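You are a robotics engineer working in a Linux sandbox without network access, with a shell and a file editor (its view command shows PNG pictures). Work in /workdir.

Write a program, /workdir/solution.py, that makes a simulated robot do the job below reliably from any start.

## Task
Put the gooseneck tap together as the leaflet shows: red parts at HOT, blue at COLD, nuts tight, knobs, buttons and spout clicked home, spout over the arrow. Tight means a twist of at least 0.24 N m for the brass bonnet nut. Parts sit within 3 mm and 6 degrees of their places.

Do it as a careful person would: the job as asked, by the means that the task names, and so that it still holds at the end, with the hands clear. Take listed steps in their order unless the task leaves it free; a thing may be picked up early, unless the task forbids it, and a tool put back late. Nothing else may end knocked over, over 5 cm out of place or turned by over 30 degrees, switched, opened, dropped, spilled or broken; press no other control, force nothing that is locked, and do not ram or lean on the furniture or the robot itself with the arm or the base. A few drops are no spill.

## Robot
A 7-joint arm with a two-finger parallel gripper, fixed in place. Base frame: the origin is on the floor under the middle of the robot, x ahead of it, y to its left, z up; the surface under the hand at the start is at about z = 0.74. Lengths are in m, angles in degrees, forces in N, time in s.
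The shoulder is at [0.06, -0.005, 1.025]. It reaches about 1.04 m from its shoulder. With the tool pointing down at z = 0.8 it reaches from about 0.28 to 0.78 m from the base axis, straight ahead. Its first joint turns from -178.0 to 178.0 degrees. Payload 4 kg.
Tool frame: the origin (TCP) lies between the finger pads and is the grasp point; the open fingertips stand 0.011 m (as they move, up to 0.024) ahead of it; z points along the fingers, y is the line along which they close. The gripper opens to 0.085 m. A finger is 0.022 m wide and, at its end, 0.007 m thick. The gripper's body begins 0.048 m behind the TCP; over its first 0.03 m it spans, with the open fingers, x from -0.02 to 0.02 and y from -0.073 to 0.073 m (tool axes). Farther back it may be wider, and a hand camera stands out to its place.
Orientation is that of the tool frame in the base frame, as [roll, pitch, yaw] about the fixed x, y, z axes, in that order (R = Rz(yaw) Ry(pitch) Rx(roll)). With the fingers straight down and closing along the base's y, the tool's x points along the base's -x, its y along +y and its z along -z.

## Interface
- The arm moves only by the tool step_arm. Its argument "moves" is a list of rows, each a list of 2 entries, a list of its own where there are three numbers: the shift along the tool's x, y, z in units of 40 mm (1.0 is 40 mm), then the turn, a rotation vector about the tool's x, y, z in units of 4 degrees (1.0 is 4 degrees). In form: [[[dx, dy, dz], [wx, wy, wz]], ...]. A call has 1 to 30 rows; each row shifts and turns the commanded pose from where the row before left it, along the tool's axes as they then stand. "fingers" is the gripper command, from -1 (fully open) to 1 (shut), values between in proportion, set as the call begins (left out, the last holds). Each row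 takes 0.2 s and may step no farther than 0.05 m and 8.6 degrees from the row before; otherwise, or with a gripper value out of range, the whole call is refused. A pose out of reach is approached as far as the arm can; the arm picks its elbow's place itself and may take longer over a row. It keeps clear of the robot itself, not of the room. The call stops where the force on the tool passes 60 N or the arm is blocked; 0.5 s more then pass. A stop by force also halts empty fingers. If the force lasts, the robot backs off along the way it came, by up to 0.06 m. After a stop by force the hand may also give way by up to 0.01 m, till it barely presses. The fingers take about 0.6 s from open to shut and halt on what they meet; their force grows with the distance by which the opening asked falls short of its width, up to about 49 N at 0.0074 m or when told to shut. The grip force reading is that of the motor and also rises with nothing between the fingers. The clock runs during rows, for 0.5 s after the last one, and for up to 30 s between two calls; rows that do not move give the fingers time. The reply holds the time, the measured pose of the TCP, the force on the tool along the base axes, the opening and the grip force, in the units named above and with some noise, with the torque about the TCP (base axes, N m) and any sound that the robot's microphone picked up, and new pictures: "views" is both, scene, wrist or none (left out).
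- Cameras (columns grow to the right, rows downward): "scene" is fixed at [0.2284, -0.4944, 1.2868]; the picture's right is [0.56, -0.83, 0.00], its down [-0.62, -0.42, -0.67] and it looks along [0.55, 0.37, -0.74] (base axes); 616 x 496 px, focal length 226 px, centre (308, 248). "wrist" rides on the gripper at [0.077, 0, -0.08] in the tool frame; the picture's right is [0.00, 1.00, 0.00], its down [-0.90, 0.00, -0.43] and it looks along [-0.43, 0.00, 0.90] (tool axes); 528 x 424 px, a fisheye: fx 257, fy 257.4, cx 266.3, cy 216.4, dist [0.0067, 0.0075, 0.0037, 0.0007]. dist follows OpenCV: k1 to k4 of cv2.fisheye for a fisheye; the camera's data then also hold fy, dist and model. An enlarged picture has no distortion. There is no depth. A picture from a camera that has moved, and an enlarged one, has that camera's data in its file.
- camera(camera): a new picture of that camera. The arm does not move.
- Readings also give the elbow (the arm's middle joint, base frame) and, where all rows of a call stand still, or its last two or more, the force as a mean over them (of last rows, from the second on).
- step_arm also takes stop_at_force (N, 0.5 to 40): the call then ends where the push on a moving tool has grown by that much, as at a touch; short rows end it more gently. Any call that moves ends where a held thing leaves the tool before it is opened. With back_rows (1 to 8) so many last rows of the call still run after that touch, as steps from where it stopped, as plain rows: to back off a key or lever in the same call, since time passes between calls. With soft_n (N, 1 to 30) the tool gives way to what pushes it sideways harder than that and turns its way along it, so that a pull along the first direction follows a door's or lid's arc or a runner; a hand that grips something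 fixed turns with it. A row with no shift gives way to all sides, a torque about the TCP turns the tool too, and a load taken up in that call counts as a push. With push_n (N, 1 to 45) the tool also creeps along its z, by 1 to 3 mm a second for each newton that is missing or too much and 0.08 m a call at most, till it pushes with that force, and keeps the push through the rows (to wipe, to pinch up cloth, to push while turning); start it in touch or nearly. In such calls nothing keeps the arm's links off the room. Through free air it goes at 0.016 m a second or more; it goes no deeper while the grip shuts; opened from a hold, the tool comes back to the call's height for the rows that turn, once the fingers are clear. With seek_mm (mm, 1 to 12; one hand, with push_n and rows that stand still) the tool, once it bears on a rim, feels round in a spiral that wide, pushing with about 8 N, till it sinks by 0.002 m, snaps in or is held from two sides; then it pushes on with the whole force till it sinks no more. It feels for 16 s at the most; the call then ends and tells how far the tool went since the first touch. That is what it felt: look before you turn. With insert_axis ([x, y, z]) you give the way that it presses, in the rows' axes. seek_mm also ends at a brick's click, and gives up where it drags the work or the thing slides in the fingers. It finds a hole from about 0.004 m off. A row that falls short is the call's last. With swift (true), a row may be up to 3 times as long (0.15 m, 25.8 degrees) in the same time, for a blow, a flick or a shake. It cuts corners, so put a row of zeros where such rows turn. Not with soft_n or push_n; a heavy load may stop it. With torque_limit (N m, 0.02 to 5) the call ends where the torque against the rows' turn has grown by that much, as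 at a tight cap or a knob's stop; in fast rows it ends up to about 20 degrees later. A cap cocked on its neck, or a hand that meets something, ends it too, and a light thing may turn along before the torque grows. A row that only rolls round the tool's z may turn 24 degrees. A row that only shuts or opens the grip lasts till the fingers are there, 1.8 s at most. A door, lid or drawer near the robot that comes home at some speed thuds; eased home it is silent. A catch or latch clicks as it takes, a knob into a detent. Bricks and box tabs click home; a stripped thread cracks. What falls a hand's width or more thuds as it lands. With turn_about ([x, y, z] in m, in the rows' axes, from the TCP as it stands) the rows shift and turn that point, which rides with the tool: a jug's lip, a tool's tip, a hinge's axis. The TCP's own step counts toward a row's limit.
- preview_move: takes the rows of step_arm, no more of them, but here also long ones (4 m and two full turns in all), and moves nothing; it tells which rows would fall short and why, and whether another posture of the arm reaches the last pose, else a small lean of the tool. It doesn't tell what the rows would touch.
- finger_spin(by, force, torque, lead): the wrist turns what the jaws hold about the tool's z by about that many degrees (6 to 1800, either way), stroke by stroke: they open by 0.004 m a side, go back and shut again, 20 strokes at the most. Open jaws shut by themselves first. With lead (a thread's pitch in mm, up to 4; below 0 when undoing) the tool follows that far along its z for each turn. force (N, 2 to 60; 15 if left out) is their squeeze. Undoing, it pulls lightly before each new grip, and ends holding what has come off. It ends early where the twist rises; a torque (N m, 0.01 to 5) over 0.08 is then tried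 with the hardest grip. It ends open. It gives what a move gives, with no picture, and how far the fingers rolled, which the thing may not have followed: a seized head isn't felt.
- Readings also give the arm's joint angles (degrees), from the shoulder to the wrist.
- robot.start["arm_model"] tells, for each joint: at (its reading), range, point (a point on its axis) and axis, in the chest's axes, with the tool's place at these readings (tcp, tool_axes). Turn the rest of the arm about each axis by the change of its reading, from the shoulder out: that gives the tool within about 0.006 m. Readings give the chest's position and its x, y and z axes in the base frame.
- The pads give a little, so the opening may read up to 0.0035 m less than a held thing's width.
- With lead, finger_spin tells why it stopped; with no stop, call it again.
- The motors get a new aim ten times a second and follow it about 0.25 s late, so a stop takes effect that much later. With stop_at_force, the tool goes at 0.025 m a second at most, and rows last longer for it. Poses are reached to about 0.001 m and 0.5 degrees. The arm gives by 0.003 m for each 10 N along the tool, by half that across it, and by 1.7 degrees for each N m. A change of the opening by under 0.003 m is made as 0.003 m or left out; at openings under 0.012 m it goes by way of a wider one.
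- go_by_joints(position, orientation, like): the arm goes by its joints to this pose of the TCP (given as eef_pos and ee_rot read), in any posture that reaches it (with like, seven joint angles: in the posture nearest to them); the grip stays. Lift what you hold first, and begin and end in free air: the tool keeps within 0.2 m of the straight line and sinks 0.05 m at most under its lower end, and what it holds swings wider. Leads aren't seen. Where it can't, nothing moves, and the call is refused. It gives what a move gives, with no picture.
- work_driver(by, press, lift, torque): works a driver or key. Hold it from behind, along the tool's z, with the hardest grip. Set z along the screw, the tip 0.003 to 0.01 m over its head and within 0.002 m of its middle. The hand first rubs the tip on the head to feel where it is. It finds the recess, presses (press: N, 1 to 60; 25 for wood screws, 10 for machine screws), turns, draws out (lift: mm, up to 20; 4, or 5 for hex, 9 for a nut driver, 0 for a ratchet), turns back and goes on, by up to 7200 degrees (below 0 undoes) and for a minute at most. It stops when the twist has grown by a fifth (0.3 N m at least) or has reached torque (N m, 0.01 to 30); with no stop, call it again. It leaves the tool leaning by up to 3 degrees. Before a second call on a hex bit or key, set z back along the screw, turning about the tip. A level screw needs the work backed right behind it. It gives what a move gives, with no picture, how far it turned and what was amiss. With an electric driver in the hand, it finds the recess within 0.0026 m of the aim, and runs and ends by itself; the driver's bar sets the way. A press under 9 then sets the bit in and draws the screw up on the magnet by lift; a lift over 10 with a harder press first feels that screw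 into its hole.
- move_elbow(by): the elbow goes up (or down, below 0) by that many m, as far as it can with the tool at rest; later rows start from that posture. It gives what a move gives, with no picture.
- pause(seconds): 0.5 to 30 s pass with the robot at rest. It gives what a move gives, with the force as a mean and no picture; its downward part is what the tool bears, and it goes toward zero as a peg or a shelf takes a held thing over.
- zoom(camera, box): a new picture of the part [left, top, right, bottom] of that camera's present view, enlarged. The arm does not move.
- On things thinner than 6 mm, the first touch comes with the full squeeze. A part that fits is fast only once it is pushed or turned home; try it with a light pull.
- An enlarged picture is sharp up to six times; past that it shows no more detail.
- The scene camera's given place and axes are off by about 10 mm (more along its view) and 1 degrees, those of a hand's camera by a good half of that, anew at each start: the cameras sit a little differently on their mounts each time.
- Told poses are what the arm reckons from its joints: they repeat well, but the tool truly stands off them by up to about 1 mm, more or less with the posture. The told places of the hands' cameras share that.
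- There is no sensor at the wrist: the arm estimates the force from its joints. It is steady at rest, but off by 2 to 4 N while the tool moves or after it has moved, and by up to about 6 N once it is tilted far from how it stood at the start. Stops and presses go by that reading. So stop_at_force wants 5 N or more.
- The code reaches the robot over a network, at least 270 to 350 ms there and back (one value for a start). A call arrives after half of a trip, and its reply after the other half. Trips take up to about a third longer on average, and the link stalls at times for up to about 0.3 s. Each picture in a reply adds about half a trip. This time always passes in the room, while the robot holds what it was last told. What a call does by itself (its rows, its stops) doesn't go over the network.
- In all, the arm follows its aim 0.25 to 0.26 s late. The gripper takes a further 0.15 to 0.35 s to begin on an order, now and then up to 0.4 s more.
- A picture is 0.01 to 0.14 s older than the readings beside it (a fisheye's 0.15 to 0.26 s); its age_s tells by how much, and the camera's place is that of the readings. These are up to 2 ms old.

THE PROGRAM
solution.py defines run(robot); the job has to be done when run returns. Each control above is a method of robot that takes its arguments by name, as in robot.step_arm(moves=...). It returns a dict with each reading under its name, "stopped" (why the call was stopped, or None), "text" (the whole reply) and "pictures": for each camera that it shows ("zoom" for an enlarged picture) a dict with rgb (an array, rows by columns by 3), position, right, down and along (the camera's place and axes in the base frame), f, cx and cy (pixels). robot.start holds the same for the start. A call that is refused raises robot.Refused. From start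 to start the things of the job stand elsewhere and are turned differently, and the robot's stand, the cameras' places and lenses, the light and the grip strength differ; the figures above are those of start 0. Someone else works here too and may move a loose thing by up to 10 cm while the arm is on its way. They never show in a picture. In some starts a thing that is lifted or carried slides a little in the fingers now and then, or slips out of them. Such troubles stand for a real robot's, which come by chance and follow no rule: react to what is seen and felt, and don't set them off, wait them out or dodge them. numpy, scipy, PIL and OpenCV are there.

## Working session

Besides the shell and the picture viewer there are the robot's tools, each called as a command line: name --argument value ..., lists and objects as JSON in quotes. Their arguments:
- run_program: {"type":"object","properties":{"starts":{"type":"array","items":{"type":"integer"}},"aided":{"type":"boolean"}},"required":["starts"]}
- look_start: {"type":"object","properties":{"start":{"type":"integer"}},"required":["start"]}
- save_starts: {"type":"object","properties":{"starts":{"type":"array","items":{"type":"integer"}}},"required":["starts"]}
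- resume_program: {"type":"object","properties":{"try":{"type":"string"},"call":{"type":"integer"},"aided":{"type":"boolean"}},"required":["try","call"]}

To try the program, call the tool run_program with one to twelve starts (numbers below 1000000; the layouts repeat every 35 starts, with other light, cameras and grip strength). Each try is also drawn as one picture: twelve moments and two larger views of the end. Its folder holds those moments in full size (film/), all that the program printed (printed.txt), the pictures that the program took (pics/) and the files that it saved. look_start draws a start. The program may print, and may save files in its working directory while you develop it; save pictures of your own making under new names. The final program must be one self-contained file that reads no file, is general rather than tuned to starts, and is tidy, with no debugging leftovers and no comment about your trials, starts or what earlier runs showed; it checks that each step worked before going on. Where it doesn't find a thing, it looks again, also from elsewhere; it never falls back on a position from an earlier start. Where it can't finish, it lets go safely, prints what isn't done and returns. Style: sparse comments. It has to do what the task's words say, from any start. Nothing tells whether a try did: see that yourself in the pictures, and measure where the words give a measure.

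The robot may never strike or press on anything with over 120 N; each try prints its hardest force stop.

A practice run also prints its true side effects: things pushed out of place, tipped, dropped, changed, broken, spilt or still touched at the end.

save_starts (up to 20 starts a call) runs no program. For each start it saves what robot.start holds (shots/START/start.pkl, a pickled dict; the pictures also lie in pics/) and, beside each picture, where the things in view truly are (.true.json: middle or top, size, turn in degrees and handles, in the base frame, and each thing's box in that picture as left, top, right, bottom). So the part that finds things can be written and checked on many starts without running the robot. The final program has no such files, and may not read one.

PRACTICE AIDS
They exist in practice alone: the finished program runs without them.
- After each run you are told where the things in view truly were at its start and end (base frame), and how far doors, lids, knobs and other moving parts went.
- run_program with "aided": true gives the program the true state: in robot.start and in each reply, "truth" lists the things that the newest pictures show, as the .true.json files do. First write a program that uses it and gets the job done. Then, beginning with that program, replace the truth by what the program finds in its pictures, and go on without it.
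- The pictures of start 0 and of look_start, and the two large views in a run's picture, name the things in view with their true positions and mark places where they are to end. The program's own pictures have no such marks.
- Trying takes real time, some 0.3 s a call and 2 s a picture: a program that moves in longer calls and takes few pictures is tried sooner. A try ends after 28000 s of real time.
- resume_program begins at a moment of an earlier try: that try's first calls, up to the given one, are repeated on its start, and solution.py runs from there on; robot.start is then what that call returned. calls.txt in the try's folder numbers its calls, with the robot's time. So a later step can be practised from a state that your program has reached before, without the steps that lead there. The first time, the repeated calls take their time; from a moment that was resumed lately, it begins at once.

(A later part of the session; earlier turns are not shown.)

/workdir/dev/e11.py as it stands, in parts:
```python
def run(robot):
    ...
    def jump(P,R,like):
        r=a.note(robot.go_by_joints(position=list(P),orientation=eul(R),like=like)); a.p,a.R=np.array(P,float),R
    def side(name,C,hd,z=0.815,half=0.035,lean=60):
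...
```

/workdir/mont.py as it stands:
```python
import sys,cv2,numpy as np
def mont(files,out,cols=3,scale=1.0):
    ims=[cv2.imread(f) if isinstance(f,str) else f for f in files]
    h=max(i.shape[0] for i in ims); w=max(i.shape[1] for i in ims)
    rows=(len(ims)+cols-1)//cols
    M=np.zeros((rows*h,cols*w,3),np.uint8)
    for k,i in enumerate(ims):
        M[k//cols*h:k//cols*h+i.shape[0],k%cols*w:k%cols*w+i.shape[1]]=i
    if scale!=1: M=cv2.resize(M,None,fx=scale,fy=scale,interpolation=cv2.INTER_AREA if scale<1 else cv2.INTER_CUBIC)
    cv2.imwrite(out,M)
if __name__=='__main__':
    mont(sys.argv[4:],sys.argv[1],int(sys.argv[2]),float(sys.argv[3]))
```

View /workdir/tmp/a.png

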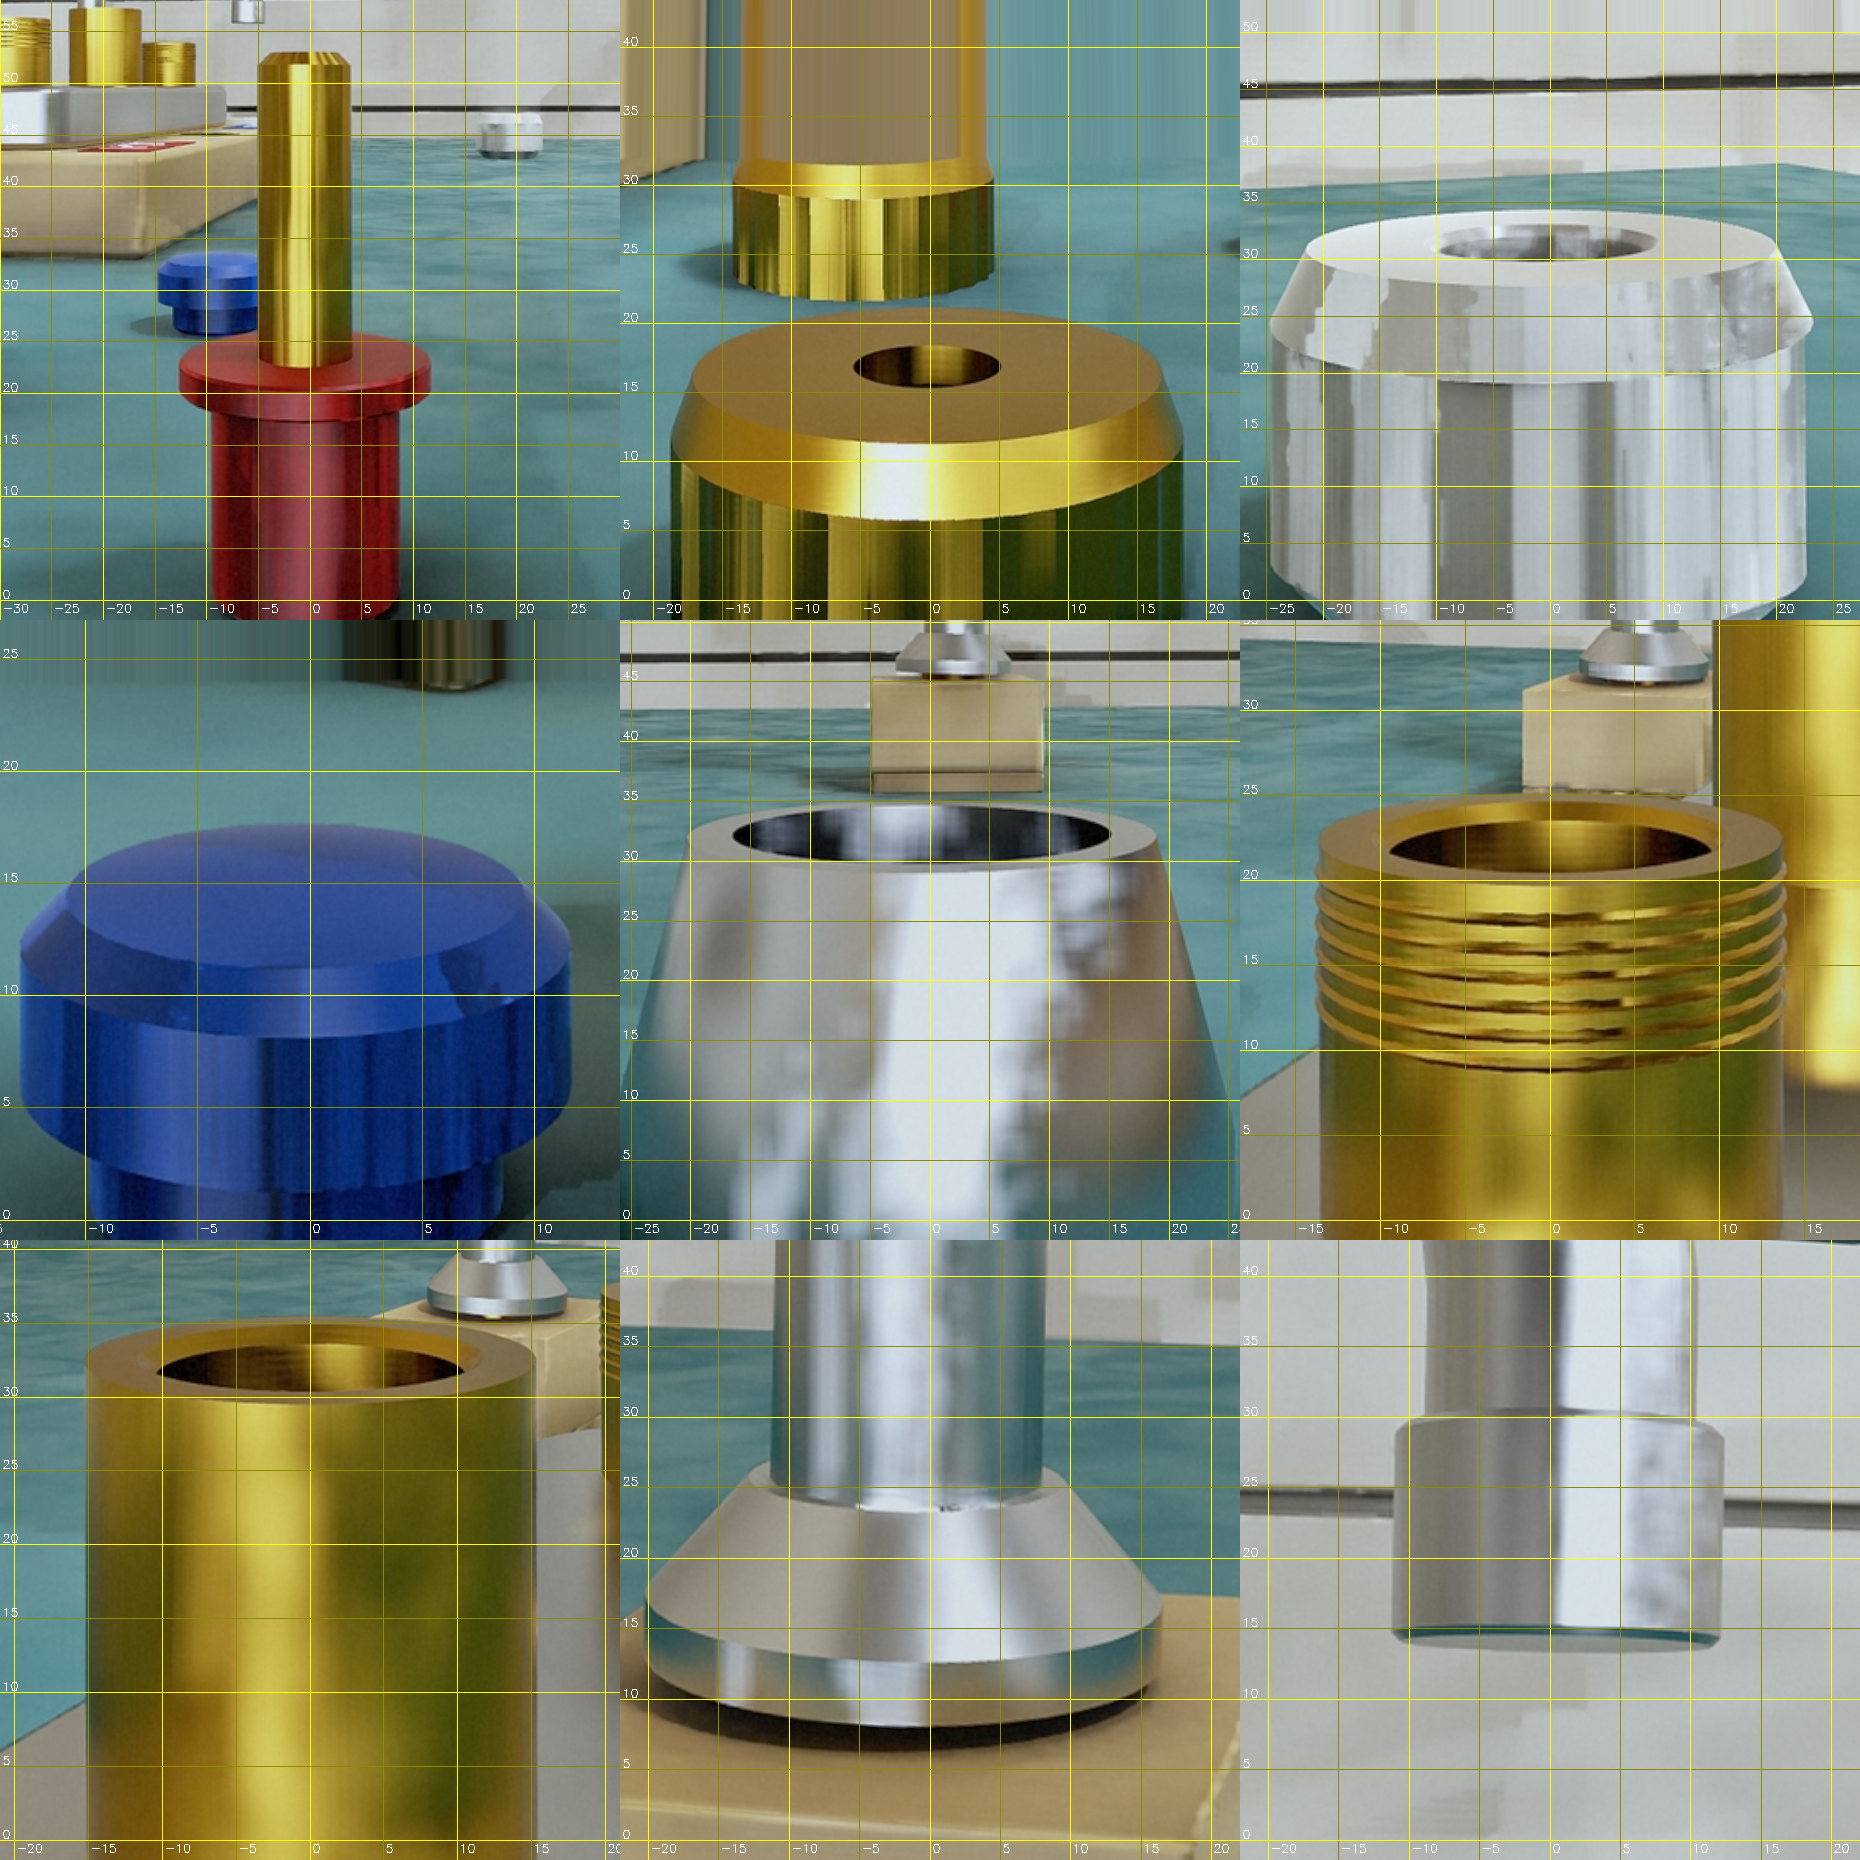

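```bash
mkdir -p /workdir/src && cd /workdir && cat > src/a_base.py <<'E'
"""Assembles the gooseneck tap: cartridges, nuts, knobs, buttons, collar, spout."""
import itertools

import cv2
import numpy as np
from numpy.lib.stride_tricks import sliding_window_view
from scipy.spatial import cKDTree
from scipy.spatial.transform import Rotation

MM = 0.001
X, Y, Z = np.eye(3)


class Failed(Exception):
    """A step did not work."""


# ---------------------------------------------------------------- geometry

def unit(v):
    return v / (np.linalg.norm(v, axis=-1, keepdims=True) + 1e-12)


def turn(vector):
    """Rotation matrix of a rotation vector in degrees."""
    return Rotation.from_rotvec(vector, degrees=True).as_matrix()


def turn_of(R):
    return Rotation.from_matrix(R).as_rotvec(degrees=True)


def angle(a, b):
    return np.degrees(np.arctan2(np.linalg.norm(np.cross(a, b)), a @ b))


def swing(a, b):
    """Shortest rotation that takes direction a to direction b."""
    return turn(unit(np.cross(a, b) + 1e-9 * X) * angle(a, b))


def bearing(v):
    return np.degrees(np.arctan2(v[1], v[0]))


def wrap(degrees):
    return (degrees + 180) % 360 - 180


def apart(a, b):
    """Horizontal distance."""
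    return np.linalg.norm((a - b)[..., :2], axis=-1)


class Pose:
    def __init__(self, p=(0, 0, 0), R=np.eye(3)):
        self.p, self.R = np.array(p, float), np.array(R, float)

    def __matmul__(self, other):
        return Pose(self(other.p), self.R @ other.R)

    def __call__(self, points):
        return np.asarray(points) @ self.R.T + self.p

    def __add__(self, shift):
        return Pose(self.p + shift, self.R)

    def local(self, points):
        return (points - self.p) @ self.R

    def inverse(self):
        return Pose(-self.p @ self.R, self.R.T)

    def turned(self, R, about):
        return Pose(about + R @ (self.p - about), R @ self.R)

    @property
    def axis(self):
        return self.R[:, 2]


# ---------------------------------------------------------------- the parts

class Turned:
    """A solid of revolution, given by the (radius, height) corners of its section in mm."""
    CELL = 0.1 * MM

    def __init__(self, *corners, rims=True):
        self.corners = np.array(corners, float) * MM
        self.radius, self.height = self.corners.max(0)
        self.walls = list(zip(self.corners, np.roll(self.corners, -1, 0)))
        self.rims = [c for c in self.corners if c[0] > 0 and rims]
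        cells = np.round(self.corners / self.CELL).astype(np.int32) + 4
        section = np.zeros(cells.max(0)[::-1] + 5, np.uint8)
        cv2.fillPoly(section, [cells], 1)
        section[:, :4] = section[:, 4:5]
        self.section = cv2.erode(section, np.ones((5, 5), np.uint8))

    def holds(self, points):
        cells = np.stack([points[..., 2], np.hypot(points[..., 0], points[..., 1])]) / self.CELL
        row, column = (np.clip(c + 4.5, 0, n - 1).astype(int)
                       for c, n in zip(cells, self.section.shape))
        return self.section[row, column] > 0

    @staticmethod
    def circle(r, h, spacing):
        t = np.linspace(0, 2 * np.pi, int(2 * np.pi * r / spacing) + 3, endpoint=False)
        return np.column_stack([r * np.cos(t), r * np.sin(t), np.full_like(t, h)])

    @staticmethod
    def along(a, b, spacing):
        count = int(np.linalg.norm(b - a) / spacing) + 1
        return a + (b - a) * (np.arange(count)[:, None] + 0.5) / count

    def skin(self):
        levels = [*self.corners, *np.vstack([self.along(a, b, 6 * MM) for a, b in self.walls])]
        return np.vstack([self.circle(r, h, 6 * MM) for r, h in levels])

    def outline(self, eye, spacing):
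        """Points and tangents of the rims and of the silhouette seen from eye."""
        points = [np.zeros((0, 3))] + [self.circle(r, h, spacing) for r, h in self.rims]
        tangents = [unit(np.cross(Z, p)) for p in points]
        for a, b in self.walls:
            dr, dh = b - a
            if abs(dh) < 1.5 * MM or a[0] + b[0] == 0:
                continue
            cosine = (a[0] + dr / dh * (eye[2] - a[1])) / (np.hypot(*eye[:2]) + 1e-9)
            for side in (-1, 1) if abs(cosine) < 1 else ():
                t = np.arctan2(eye[1], eye[0]) + side * np.arccos(cosine)
                plane = np.array([[np.cos(t), np.sin(t), 0], Z])
                points.append(self.along(a, b, spacing) @ plane)
                tangents.append(np.tile(unit((b - a) @ plane), (len(points[-1]), 1)))
        return np.vstack(points), np.vstack(tangents)


def gooseneck():
    """Spigot and riser, the arch as short pipes in the x-z plane, and the outlet."""
    riser = Turned((0, 0), (10, 0), (10, 30), (18, 30), (18, 34), (10.8, 43), (9.5, 43),
                   (9.5, 119), (0, 119))
    riser.rims.pop()
    outlet = Turned((0, 0), (11.5, 0), (11.5, 16), (0, 16))
    pipe = Turned((0, 0), (9.5, 0), (9.5, 14.5), (0, 14.5), rims=False)
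    pieces = [(Pose(), riser), (Pose([110 * MM, 0, 93 * MM]), outlet),
              (Pose([110 * MM, 0, 106 * MM]), pipe)]
    for a in range(0, 180, 15):
        start = np.array([55, 0, 119]) * MM - turn(a * Y) @ X * 55 * MM
        pieces.append((Pose(start, turn((a + 7.5) * Y)), pipe))
    return pieces


SHAPES = {kind: [(Pose(), Turned(*section))] for kind, section in {
    'seat': [(9.3, 0), (13.53, 0), (13.53, 24), (10.46, 24), (9.3, 22.8)],
    'socket': [(10.3, 0), (15, 0), (15, 34), (11.55, 34), (10.3, 32.8)],
    'cartridge': [(0, 0), (8, 0), (9, 1), (9, 22), (12, 22), (12, 24), (4.5, 24), (4.5, 51),
                  (3.2, 52), (0, 52)],
    'nut': [(14.5, 0), (17.8, 0), (18, 12), (16.63, 17), (5.25, 17), (5.25, 14), (14.5, 14)],
    'knob': [(5, 0), (18, 0), (22.3, 4), (23, 25), (20.24, 31), (10.13, 31), (9.3, 25), (5, 25)],
    'button': [(0, 0), (9, 0), (9, 6), (12, 6), (12, 12.5), (10.24, 15), (0, 15)],
    'collar': [(15.6, 0), (25, 0), (25, 8), (19.2, 32), (15.6, 32)],
}.items()}
SHAPES['spout'] = gooseneck()
SKINS = {kind: np.vstack([at(solid.skin()) for at, solid in pieces])
         for kind, pieces in SHAPES.items()}


class Thing:
    """A part or tube; its pose has the origin at the foot and z along the axis."""

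    def __init__(self, kind, pose, colour=None):
        self.kind, self.pose, self.colour = kind, pose, colour
        self.radius, self.height = SHAPES[kind][0][1].radius, SHAPES[kind][0][1].height

    def at(self, pose):
        return Thing(self.kind, pose, self.colour)

    def pieces(self):
        return [(self.pose @ at, solid) for at, solid in SHAPES[self.kind]]

    def skin(self):
        return self.pose(SKINS[self.kind])

    @property
    def middle(self):
        return self.pose(Z * self.height / 2)

    @property
    def upright(self):
        return angle(self.pose.axis, Z) < 12


# ---------------------------------------------------------------- the hand

def fingertip(opening):
    """How far the fingertips stand ahead of the TCP."""
    return np.sqrt(0.05715 ** 2 - (opening / 2 - 0.0054) ** 2) - 0.0325


def hand_boxes(opening):
    """The hand as boxes (low corner, high corner) in the tool frame; the pads come first."""
    y, z = opening / 2 / MM, fingertip(opening) / MM
    finger = np.array([[(-11, y, z - 38), (11, y + 8, z)],
                       [(-11, y, z - 40), (11, y + 15, z - 4)],
                       [(-14, y + 3, z - 55), (14, y + 26, z - 30)],
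                       [(-20, y + 3, -62), (20, y + 36, z - 42)]])
    body = [[(-20, -73, -100), (20, 73, -55)], [(-20, -42, -100), (20, 42, -48)],
            [(-38, -38, -140), (38, 38, -78)], [(-46, -46, -350), (46, 46, -140)],
            [(-56, -19, -123), (-30, 19, -82)], [(30, -16, -118), (98, 16, -78)],
            [(30, -47, -171), (79, 47, -136)]]
    fingers = np.stack([finger, np.sort(finger * (1, -1, 1), axis=1)], 1).reshape(-1, 2, 3)
    return np.vstack([fingers, body]) * MM

E
cat > src/b_view.py <<'E'

# ---------------------------------------------------------------- seeing

class View:
    """A picture with its camera; hand is (tool pose, opening) at the time it was taken."""

    def __init__(self, picture, hand, camera=None):
        self.picture, self.hand = picture, hand
        self.rgb = picture['rgb'].astype(np.float32)
        self.focal = np.array([picture['f'], picture.get('fy', picture['f'])])
        self.centre = np.array([picture['cx'], picture['cy']])
        self.dist = picture['dist'] if picture.get('model') == 'fisheye' else None
        self.camera = camera or camera_of(picture)
        self.soft = cv2.GaussianBlur(np.sqrt(self.rgb + 4), (0, 0), 0.8)
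        self.fields = {}

    def bend(self, t):
        return 1 + sum(k * t ** (2 * i + 2) for i, k in enumerate(self.dist))

    def pixel(self, points):
        v = self.camera.local(points)
        if self.dist is None:
            scale = 1 / np.maximum(v[..., 2], 1e-4)
        else:
            r = np.hypot(v[..., 0], v[..., 1]) + 1e-12
            t = np.arctan2(r, v[..., 2])
            scale = t * self.bend(t) / r
        return self.centre + self.focal * v[..., :2] * scale[..., None]

    def on_plane(self, pixel, point, normal=Z):
        xy, z = (pixel - self.centre) / self.focal, 1
        if self.dist is not None:
            t = r = np.hypot(*xy) + 1e-12
            for _ in range(8):
                t = r / self.bend(t)
            xy, z = xy / r * np.sin(t), np.cos(t)
        ray = self.camera.R @ [*xy, z]
        return self.camera.p + ray * ((point - self.camera.p) @ normal) / (ray @ normal)

    def grain(self, point):
        """Size of a pixel at that point."""
        return np.linalg.norm(point - self.camera.p) / self.focal[0]

    def covers(self, points):
        uv = self.pixel(points)
        return np.all((uv > 2) & (uv < np.array(self.rgb.shape[1::-1]) - 3), axis=-1)

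    def sample(self, image, points):
        return cv2.remap(image, self.pixel(points).astype(np.float32), None, cv2.INTER_LINEAR)

    def behind_hand(self, points):
        tool, opening = self.hand
        eye = tool.local(self.camera.p)
        rays = tool.local(points) - eye + 1e-9
        hidden = np.zeros(points.shape[:-1], bool)
        for box in hand_boxes(opening) + np.array([[-0.7], [0.7]]) * MM:
            if np.any((eye < box[0] - 0.01) | (eye > box[1] + 0.01)):
                a, b = (box[0] - eye) / rays, (box[1] - eye) / rays
                enter, leave = np.minimum(a, b).max(-1), np.maximum(a, b).min(-1)
                hidden |= (enter < leave) & (enter < 1) & (leave > 0)
        return hidden

    def outline(self, things, others=(), spacing=MM):
        """Visible edge points of the things, with the directions across those edges."""
        eye = self.camera.p
        points, tangents = [], []
        for at, solid in (piece for thing in things for piece in thing.pieces()):
            p, t = solid.outline(at.local(eye), spacing)
            points.append(at(p))
            tangents.append(t @ at.R.T)
        points, tangents = np.vstack(points), np.vstack(tangents)
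        shown = self.covers(points) & ~self.behind_hand(points)
        points, tangents = points[shown], tangents[shown]
        rays = unit(eye - points)
        steps = np.r_[0.5:4:0.5, 4:30:1.3, 30:130:4] * MM
        shown = np.ones(len(points), bool)
        for at, solid in (piece for thing in (*things, *others) for piece in thing.pieces()):
            miss = np.linalg.norm(np.cross(at(Z * solid.height / 2) - points, rays), axis=1)
            near = shown & (miss < np.hypot(solid.radius, solid.height / 2))
            line = at.local(points[near])[:, None] + (rays[near] @ at.R)[:, None] * steps[:, None]
            shown[near] = ~solid.holds(line).any(1)
        return points[shown], unit(np.cross(rays, tangents))[shown]

    def field(self, shrink):
        """Edge directions of the shrunk picture as complex numbers, with the angle doubled."""
        if shrink not in self.fields:
            small = cv2.GaussianBlur(self.soft, (0, 0), 0.45 * shrink)
            size = np.array(self.rgb.shape[1::-1]) // shrink
            small = cv2.warpAffine(small, np.eye(2, 3) / shrink, [int(n) for n in size])
            g = (cv2.Sobel(small, cv2.CV_32F, 1, 0) + 1j * cv2.Sobel(small, cv2.CV_32F, 0, 1)) / 8
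            self.fields[shrink] = (g * g).sum(-1) / ((abs(g) ** 2).sum(-1) + 0.2 ** 2)
        return self.fields[shrink]

    def match(self, things, others=(), span=0.0, cell=0.4 * MM, normal=Z):
        """Slides the outline over the picture: (score from 0 to 1, shift in the given plane)."""
        points, across = self.outline(things, others, 2.5 * cell)
        if len(points) < 15:
            return 0.0, np.zeros(3)
        middle = points.mean(0)
        shrink = max(1, round(cell / self.grain(middle)))
        reach = int(span / self.grain(middle) / shrink) + 1
        uv = self.pixel(points)
        along = self.pixel(points + np.cross(across, unit(points - self.camera.p)) * 1e-4) - uv
        wanted = -np.exp(-2j * np.arctan2(along[:, 1], along[:, 0]))
        field = np.pad(self.field(shrink), (reach, reach + 2))
        column, row = np.round(uv / shrink).astype(int).T
        windows = sliding_window_view(field, (2 * reach + 1,) * 2)[row, column]
        scores = np.tensordot(wanted.astype(np.complex64), windows, 1).real / len(points)
        best = np.array(np.unravel_index(scores.argmax(), scores.shape))[::-1] - reach
        found = self.on_plane(self.pixel(middle) + best * shrink, middle, normal)
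        return float(scores.max()), found - middle

    def edges(self, things, others, reach):
        """Outline points, their cross directions, and how far off the picture's edges lie."""
        points, across = self.outline(things, others)
        if len(points) < 15:
            raise Failed('a part is out of sight')
        step = 0.5 * self.grain(points.mean(0))
        reach = max(reach, 4 * step)
        offsets = np.arange(-int(reach / step) - 4, int(reach / step) + 5) * step
        strip = self.sample(self.soft, points[:, None] + across[:, None] * offsets[:, None])
        slope = np.linalg.norm(strip[:, 4:] - strip[:, :-4], axis=-1)
        offsets = offsets[2:-2]
        before, peak, after = slope[:, :-2], slope[:, 1:-1], slope[:, 2:]
        worth = np.sqrt(peak) * np.exp(-(offsets[1:-1] / reach) ** 2) * (peak >= before) * (peak > after)
        row, best = np.arange(len(points)), worth.argmax(1)
        before, peak, after = before[row, best], peak[row, best], after[row, best]
        fine = 0.5 * (before - after) / np.minimum(before - 2 * peak + after, -1e-6)
        weights = (worth[row, best] > 0) * peak ** 2 / (peak ** 2 + 0.5 ** 2)
        return points, across, offsets[best + 1] + np.clip(fine, -1, 1) * step, weights

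    def fit(self, things, others, freedom):
        """The joint motion of the things that lays their outline on the picture's edges.

        The rows of freedom are the (shift, turn) by which they may typically be off.
        """
        motion, amounts = Pose(), np.zeros(len(freedom))
        pivot = things[0].middle
        for reach in np.array([1.2, 0.8, 0.5, 0.4, 0.4]) * MM:
            moved = [thing.at(motion @ thing.pose) for thing in things]
            points, across, offsets, weights = self.edges(moved, others, reach)
            slopes = np.hstack([across, np.radians(np.cross(points - pivot, across))]) @ freedom.T
            amounts = robust_solve(slopes, offsets + slopes @ amounts, weights, amounts, reach)
            shift, rotation = np.split(amounts @ freedom, 2)
            motion = Pose().turned(turn(rotation), pivot) + shift
        return motion


def camera_of(picture):
    axes = np.column_stack([picture['right'], picture['down'], picture['along']])
    return Pose(picture['position'], Rotation.from_matrix(axes).as_matrix())


def robust_solve(slopes, offsets, weights, amounts, reach):
    """Least squares that discounts stray edges, with a unit prior on each amount."""
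    for scale in reach * np.array([1, 0.6, 0.4, 0.25, 0.2, 0.2]):
        w = weights / (1 + ((offsets - slopes @ amounts) / scale) ** 2) / (0.25 * MM) ** 2
        normal = slopes.T @ (slopes * w[:, None]) + np.eye(len(amounts))
        amounts = np.linalg.solve(normal, slopes.T @ (w * offsets))
    return amounts


def freedom(shift, rotation=(0, 0, 0), frame=np.eye(3)):
    """Typical errors along (mm) and about (degrees) the axes of a frame."""
    return np.kron(np.eye(2), frame.T) * np.r_[np.multiply(shift, MM), rotation][:, None]

E
cat > dev/t1.py <<'E'
import sys,pickle,time; sys.path.insert(0,'.')
exec(open('src/a_base.py').read()+open('src/b_view.py').read())
from mont import mont
np.set_printoptions(precision=4,suppress=True,linewidth=200)
M=np.array([0.00364,0.00056,-0.00429,0.0114,-0.0032,0.0024])
def load(n,w=0.085):
    d=pickle.load(open(f'runs/{n}.pkl','rb')); p,R=d['pose']; c=camera_of(d['pic'])
    cam=Pose(p+R@[0.077,0,-0.081],c.R)@Pose(M[:3],turn(np.degrees(M[3:])))
    return View(d['pic'],(Pose(p,R),w),cam)
def draw(v,things,others=()):
    I=np.ascontiguousarray((255*(v.rgb/255)**0.7).astype(np.uint8)[...,::-1])
    P,_=v.outline(things,others)
    for u in v.pixel(P): cv2.circle(I,(int(u[0]*16),int(u[1]*16)),14,(0,255,0),-1,cv2.LINE_AA,4)
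    return I
if __name__=='__main__':
    out=[]
    v=load('016_start0/nut_1'); print(v.hand[0].R.T@camera_of(v.picture).R, v.focal,v.centre)
    v=load('016_start0/knob_0'); print(v.hand[0].R.T@camera_of(v.picture).R, v.focal,v.centre)
    for k in '10':
      for n,kind,p in (('cart','cartridge',[0.474,0.106,0.74]),('nut','nut',[0.57,0.182,0.74]),('knob','knob',[0.433,-0.608,0.74]),('button','button',[0.51,-0.015,0.74]),('collar','collar',[0.739,-0.243,0.74]),('seat','seat',[0.61,-0.148,0.79]),('tube','socket',[0.61,-0.25,0.79])):
        v=load(f'016_start0/{n}_{k}'); t=Thing(kind,Pose(p)); t0=time.time()
        sc,d=v.match([t],span=0.005,normal=Z if k=='1' else unit(t.middle-v.camera.p)); t=t.at(t.pose+d); t1=time.time()
        m=v.fit([t],[],freedom((5,5,5))); t=t.at(m@t.pose); t2=time.time()
        print(n,round(sc,2),d,t.pose.p,round(v.match([t])[0],2),round(t1-t0,3),round(t2-t1,3))
        out.append(draw(v,[t]))
    for n in ('016_start0/spout_0','016_start0/spout_1','016_start0/spout_2','014_start0/h1','005_start0/sp2','005_start0/sp3'):
        v=load(n,0.019 if 'h1' in n else 0.085); t=Thing('spout',Pose([0.72,-0.55,0.743],turn(180*Z)@turn(1*Y)))
        sc,d=v.match([t],span=0.005,normal=unit(t.middle-v.camera.p)); t=t.at(t.pose+d)
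        m=v.fit([t],[],freedom((3,3,3),(1,1,3))); t=t.at(m@t.pose)
        print(n,round(sc,2),d,t.pose.p,turn_of(turn(180*Z)@t.pose.R),round(v.match([t])[0],2)); out.append(draw(v,[t]))
    mont(out,'tmp/a.png',5,0.75)
E
python3 dev/t1.py
```

```text
[[ 0.0005 -0.9032 -0.4293]
 [ 1.      0.0004  0.0003]
 [-0.0001 -0.4293  0.9032]] [1802.8 1802.8] [266.1 827.6]
[[ 0.0008 -0.903  -0.4297]
 [ 1.      0.0017 -0.0017]
 [ 0.0023 -0.4297  0.903 ]] [741.2 741.2] [264.7 456.6]
cart 0.84 [-0.0001  0.0005  0.    ] [0.4737 0.1073 0.7413] 0.84 0.011 0.025
nut 0.85 [-0.0002 -0.0006  0.    ] [0.5697 0.1818 0.7404] 0.85 0.009 0.027
knob 0.79 [-0.0004  0.0012  0.    ] [ 0.4328 -0.6064  0.7406] 0.81 0.009 0.038
button 0.88 [-0.0008  0.0005  0.    ] [ 0.509  -0.014   0.7406] 0.88 0.006 0.016
collar 0.73 [-0.0008  0.001   0.    ] [ 0.7382 -0.2424  0.7396] 0.75 0.009 0.027
seat 0.76 [-0.0005  0.0014  0.    ] [ 0.6096 -0.1471  0.7893] 0.75 0.007 0.019
tube 0.8 [-0.001   0.0018  0.    ] [ 0.6092 -0.2486  0.7895] 0.8 0.007 0.024
cart 0.57 [ 0.0004  0.0002 -0.0009] [0.474  0.1082 0.7398] 0.6 0.008 0.022
nut 0.7 [-0.0003 -0.0003  0.0004] [0.5693 0.1834 0.7405] 0.71 0.008 0.023
knob 0.67 [-0.0005  0.      0.0004] [ 0.4335 -0.6065  0.7408] 0.67 0.009 0.027
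button 0.65 [ 0.0003  0.0002 -0.    ] [ 0.512  -0.0177  0.7385] 0.73 0.008 0.019
collar 0.59 [ 0.0004 -0.0001  0.0004] [ 0.739  -0.241   0.7408] 0.71 0.009 0.028
seat 0.67 [-0.0001  0.0003 -0.0012] [ 0.6096 -0.1464  0.7888] 0.68 0.012 0.021
tube 0.72 [-0.0002  0.0004 -0.0013] [ 0.6088 -0.2477  0.7891] 0.74 0.008 0.022
016_start0/spout_0 0.58 [0. 0. 0.] [ 0.7206 -0.5477  0.7435] [-1.3643  1.0784 -1.9068] 0.61
016_start0/spout_1 0.47 [0.0021 0.0004 0.0005] [ 0.7214 -0.547   0.7441] [-0.3521  1.1292  0.0481] 0.46
016_start0/spout_2 0.62 [-0.0004 -0.     -0.0008] [ 0.7182 -0.5514  0.7441] [-0.0627  1.4273  3.18  ] 0.7
014_start0/h1 0.57 [ 0.001   0.0003 -0.    ] [ 0.7198 -0.5474  0.7443] [-0.391   0.7097  0.06  ] 0.61
005_start0/sp2 0.72 [ 0.0002  0.0016 -0.0007] [ 0.7217 -0.5492  0.7443] [0.6198 1.849  0.3656] 0.77
005_start0/sp3 0.72 [ 0.0001  0.0015 -0.001 ] [ 0.7213 -0.5488  0.7439] [0.6954 1.7694 0.421 ] 0.76
```

View /workdir/tmp/a.png

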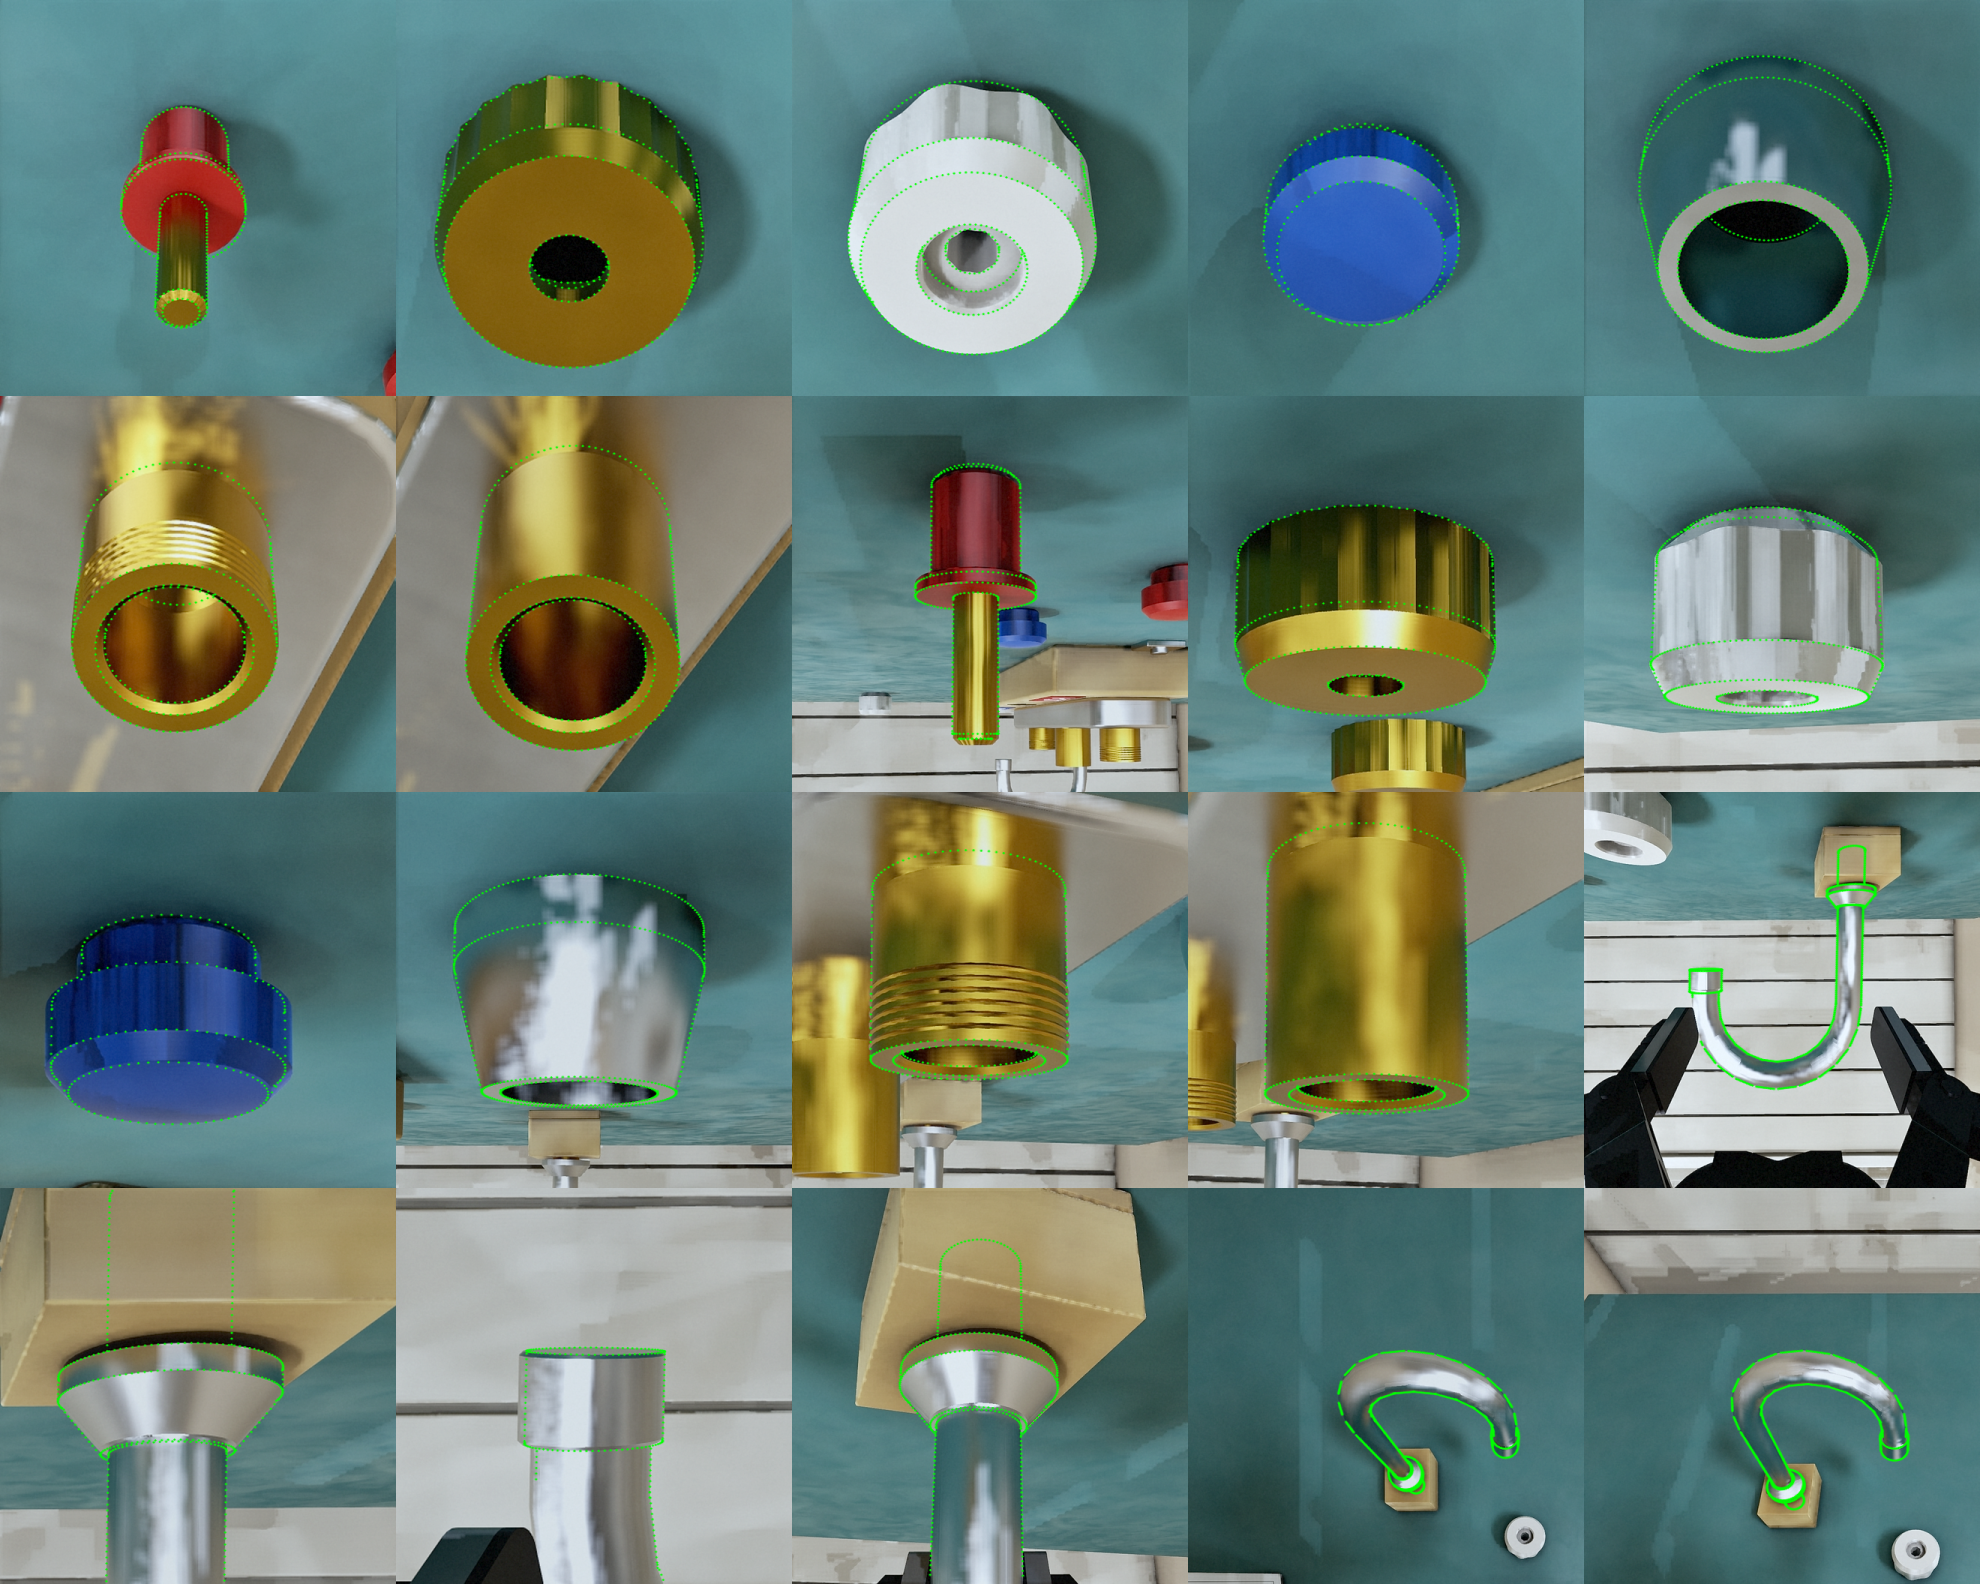

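```bash
cd /workdir && cat > dev/t2.py <<'E'
import sys,os; sys.path.insert(0,'dev')
from t1 import *
def refine(kind,corners,names,p,fixed,w=0.085,R=np.eye(3),tilt=0,poses=None):
    C=np.array(corners,float); C0=C.copy(); n=len(C)
    V=[load(a,w) for a in names if os.path.exists(f'runs/{a}.pkl')]
    SHAPES[kind]=[(Pose(),Turned(*C))]
    T=[]
    for i,v in enumerate(V):
        t=Thing(kind,Pose(p if poses is None else poses[i],R)); sc,d=v.match([t],span=0.008,normal=unit(t.middle-v.camera.p)); t=t.at(t.pose+d)
        T.append(t.at(v.fit([t],[],freedom((3,3,3),(tilt,tilt,0)))@t.pose))
    out=[]
    for reach in (1.2,0.8,0.6,0.4,0.4,0.3,0.3):
        SHAPES[kind]=[(Pose(),Turned(*C))]
        J=[];o=[];W=[]
        for k,(v,t) in enumerate(zip(V,T)):
            P,A,off,wt=v.edges([t],[],reach*MM); L=t.pose.local(P); rh=np.c_[np.hypot(L[:,0],L[:,1]),L[:,2]]/MM
            rad=unit(L*[1,1,0])@t.pose.R.T
            j=np.zeros((len(P),2*n+5*len(V)))
            a=C;b=np.roll(C,-1,0); s=np.clip(((rh[:,None]-a)*(b-a)).sum(-1)/(((b-a)**2).sum(-1)+1e-9),0,1); d=np.linalg.norm(rh[:,None]-a-s[...,None]*(b-a),axis=-1); i=d.argmin(1); s=s[np.arange(len(P)),i]
            for q in range(len(P)):
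                for ii,ww in ((i[q],1-s[q]),((i[q]+1)%n,s[q])):
                    j[q,2*ii]+=ww*(A[q]@rad[q])*1.0*MM; j[q,2*ii+1]+=ww*(A[q]@t.pose.axis)*1.0*MM
            j[:,2*n+5*k:2*n+5*k+3]=A*3*MM
            j[:,2*n+5*k+3:2*n+5*k+5]=np.radians(np.cross(P-t.middle,A))[:,:2]*tilt
            J.append(j);o.append(off);W.append(wt)
        J=np.vstack(J);o=np.concatenate(o);W=np.concatenate(W)
        for i in range(n):
            if C[i,0]==0: J[:,2*i]=0
        for i,c in fixed: J[:,2*i+c]=0
        x=robust_solve(J,o,W*4,np.zeros(J.shape[1]),reach*MM)
        C+=x[:2*n].reshape(-1,2)
        for k in range(len(V)):
            q=x[2*n+5*k:2*n+5*k+5]; T[k]=T[k].at(T[k].pose.turned(turn(np.r_[q[3:],0]*tilt),T[k].middle)+q[:3]*3*MM)
    SHAPES[kind]=[(Pose(),Turned(*C))]
    print(kind,[tuple(c) for c in C.round(2).tolist()]); print('   ',[ (t.pose.p*1000).round(1).tolist() for t in T][:7],[round(v.match([t])[0],2) for v,t in zip(V,T)][:7])
    return [draw(v,[t]) for v,t in zip(V,T)][:3]
def nm(n): return [f'016_start0/{n}_0',f'016_start0/{n}_1']+[f'003_start0/{n}_{k}' for k in 'abc']
out=[]
out+=refine('cartridge',[(0, 0), (8, 0), (9, 1), (9, 22), (12, 22), (12, 24), (4.5, 24), (4.5, 51),(3.2, 52), (0, 52)],nm('cart'),[0.474,0.106,0.74],[(8,1),(4,0),(0,1),(9,1)])
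out+=refine('nut',[(14.5, 0), (17.8, 0), (18, 13), (16.63, 17), (5.25, 17), (5.25, 12), (14.5, 12)],nm('nut'),[0.57,0.182,0.74],[(3,1),(3,0)])
out+=refine('knob',[(5, 0), (18, 0), (22.3, 4), (23, 25), (20.24, 31), (10.13, 31), (9.3, 30),(9.3, 23), (5, 23)],nm('knob'),[0.433,-0.608,0.74],[(4,1),(4,0)])
out+=refine('button',[(0, 0), (9, 0), (9, 6), (12, 6), (12, 12.5), (10.24, 15), (0, 15)],nm('button')[:2],[0.51,-0.015,0.74],[(5,1),(3,0),(0,1),(6,1)])
out+=refine('collar',[(15.6, 0), (25, 0), (25, 8), (19.2, 32), (15.6, 32)],nm('collar'),[0.739,-0.243,0.74],[(3,1),(4,0)])
out+=refine('seat',[(9.3, 0), (13.53, 0), (13.53, 22), (10.46, 22), (9.3, 20.8)],['016_start0/seat_0','016_start0/seat_1']+[f'005_start0/c{k}_0' for k in range(4)]+['005_start0/d0'],[0.61,-0.148,0.792],[(2,1),(2,0)])
out+=refine('socket',[(10.3, 0), (15, 0), (15, 32), (11.55, 32), (10.3, 30.8)],['016_start0/tube_0','016_start0/tube_1']+[f'005_start0/c{k}_1' for k in range(4)]+['005_start0/d1'],[0.61,-0.25,0.792],[(2,1),(2,0)])
out+=refine('spout',[(0, 0), (10, 0), (10, 30), (18, 30), (18, 34), (10.8, 43), (9.5, 43),(9.5, 119), (0, 119)],['014_start0/h2','014_start0/h3'],None,[(4,0),(4,1),(0,1),(7,1),(8,1)],w=0.0185,tilt=2,poses=[[0.72,-0.55,0.785],[0.6105,-0.251,0.831]])
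mont(out,'tmp/a.png',6,0.62)
E
python3 dev/t2.py
```

```text
cartridge [(0.0, 0.0), (8.99, 0.83), (8.98, 0.81), (8.98, 21.66), (12.0, 22.52), (12.0, 22.52), (4.52, 22.83), (4.41, 50.78), (3.18, 52.0), (0.0, 52.0)]
    [[474.0, 108.1, 741.1], [473.6, 107.4, 741.6], [473.8, 106.4, 742.6], [474.7, 106.3, 742.8], [472.7, 106.5, 741.1]] [0.75, 0.86, 0.79, 0.95, 0.88]
nut [(13.82, 0.69), (18.1, 0.1), (18.15, 12.98), (16.63, 17.0), (5.26, 17.03), (5.33, 14.14), (14.5, 12.0)]
    [[569.5, 182.7, 740.3], [569.7, 181.7, 740.2], [571.1, 181.8, 740.7], [570.6, 182.4, 740.5], [569.5, 181.5, 740.4]] [0.87, 0.89, 0.92, 0.97, 0.88]Traceback (most recent call last):
  File "/workdir/dev/t2.py", line 41, in <module>
    out+=refine('knob',[(5, 0), (18, 0), (22.3, 4), (23, 25), (20.24, 31), (10.13, 31), (9.3, 30),(9.3, 23), (5, 23)],nm('knob'),[0.433,-0.608,0.74],[(4,1),(4,0)])
         ~~~~~~^^^^^^^^^^^^^^^^^^^^^^^^^^^^^^^^^^^^^^^^^^^^^^^^^^^^^^^^^^^^^^^^^^^^^^^^^^^^^^^^^^^^^^^^^^^^^^^^^^^^^^^^^^^^^^^^^^^^^^^^^^^^^^^^^^^^^^^^^^^^^^^^^^^^
  File "/workdir/dev/t2.py", line 10, in refine
    T.append(t.at(v.fit([t],[],freedom((3,3,3),(tilt,tilt,0)))@t.pose))
                  ~~~~~^^^^^^^^^^^^^^^^^^^^^^^^^^^^^^^^^^^^^^^
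  File "<string>", line 352, in fit
  File "<string>", line 328, in edges
t1.Failed: a part is out of sight
```

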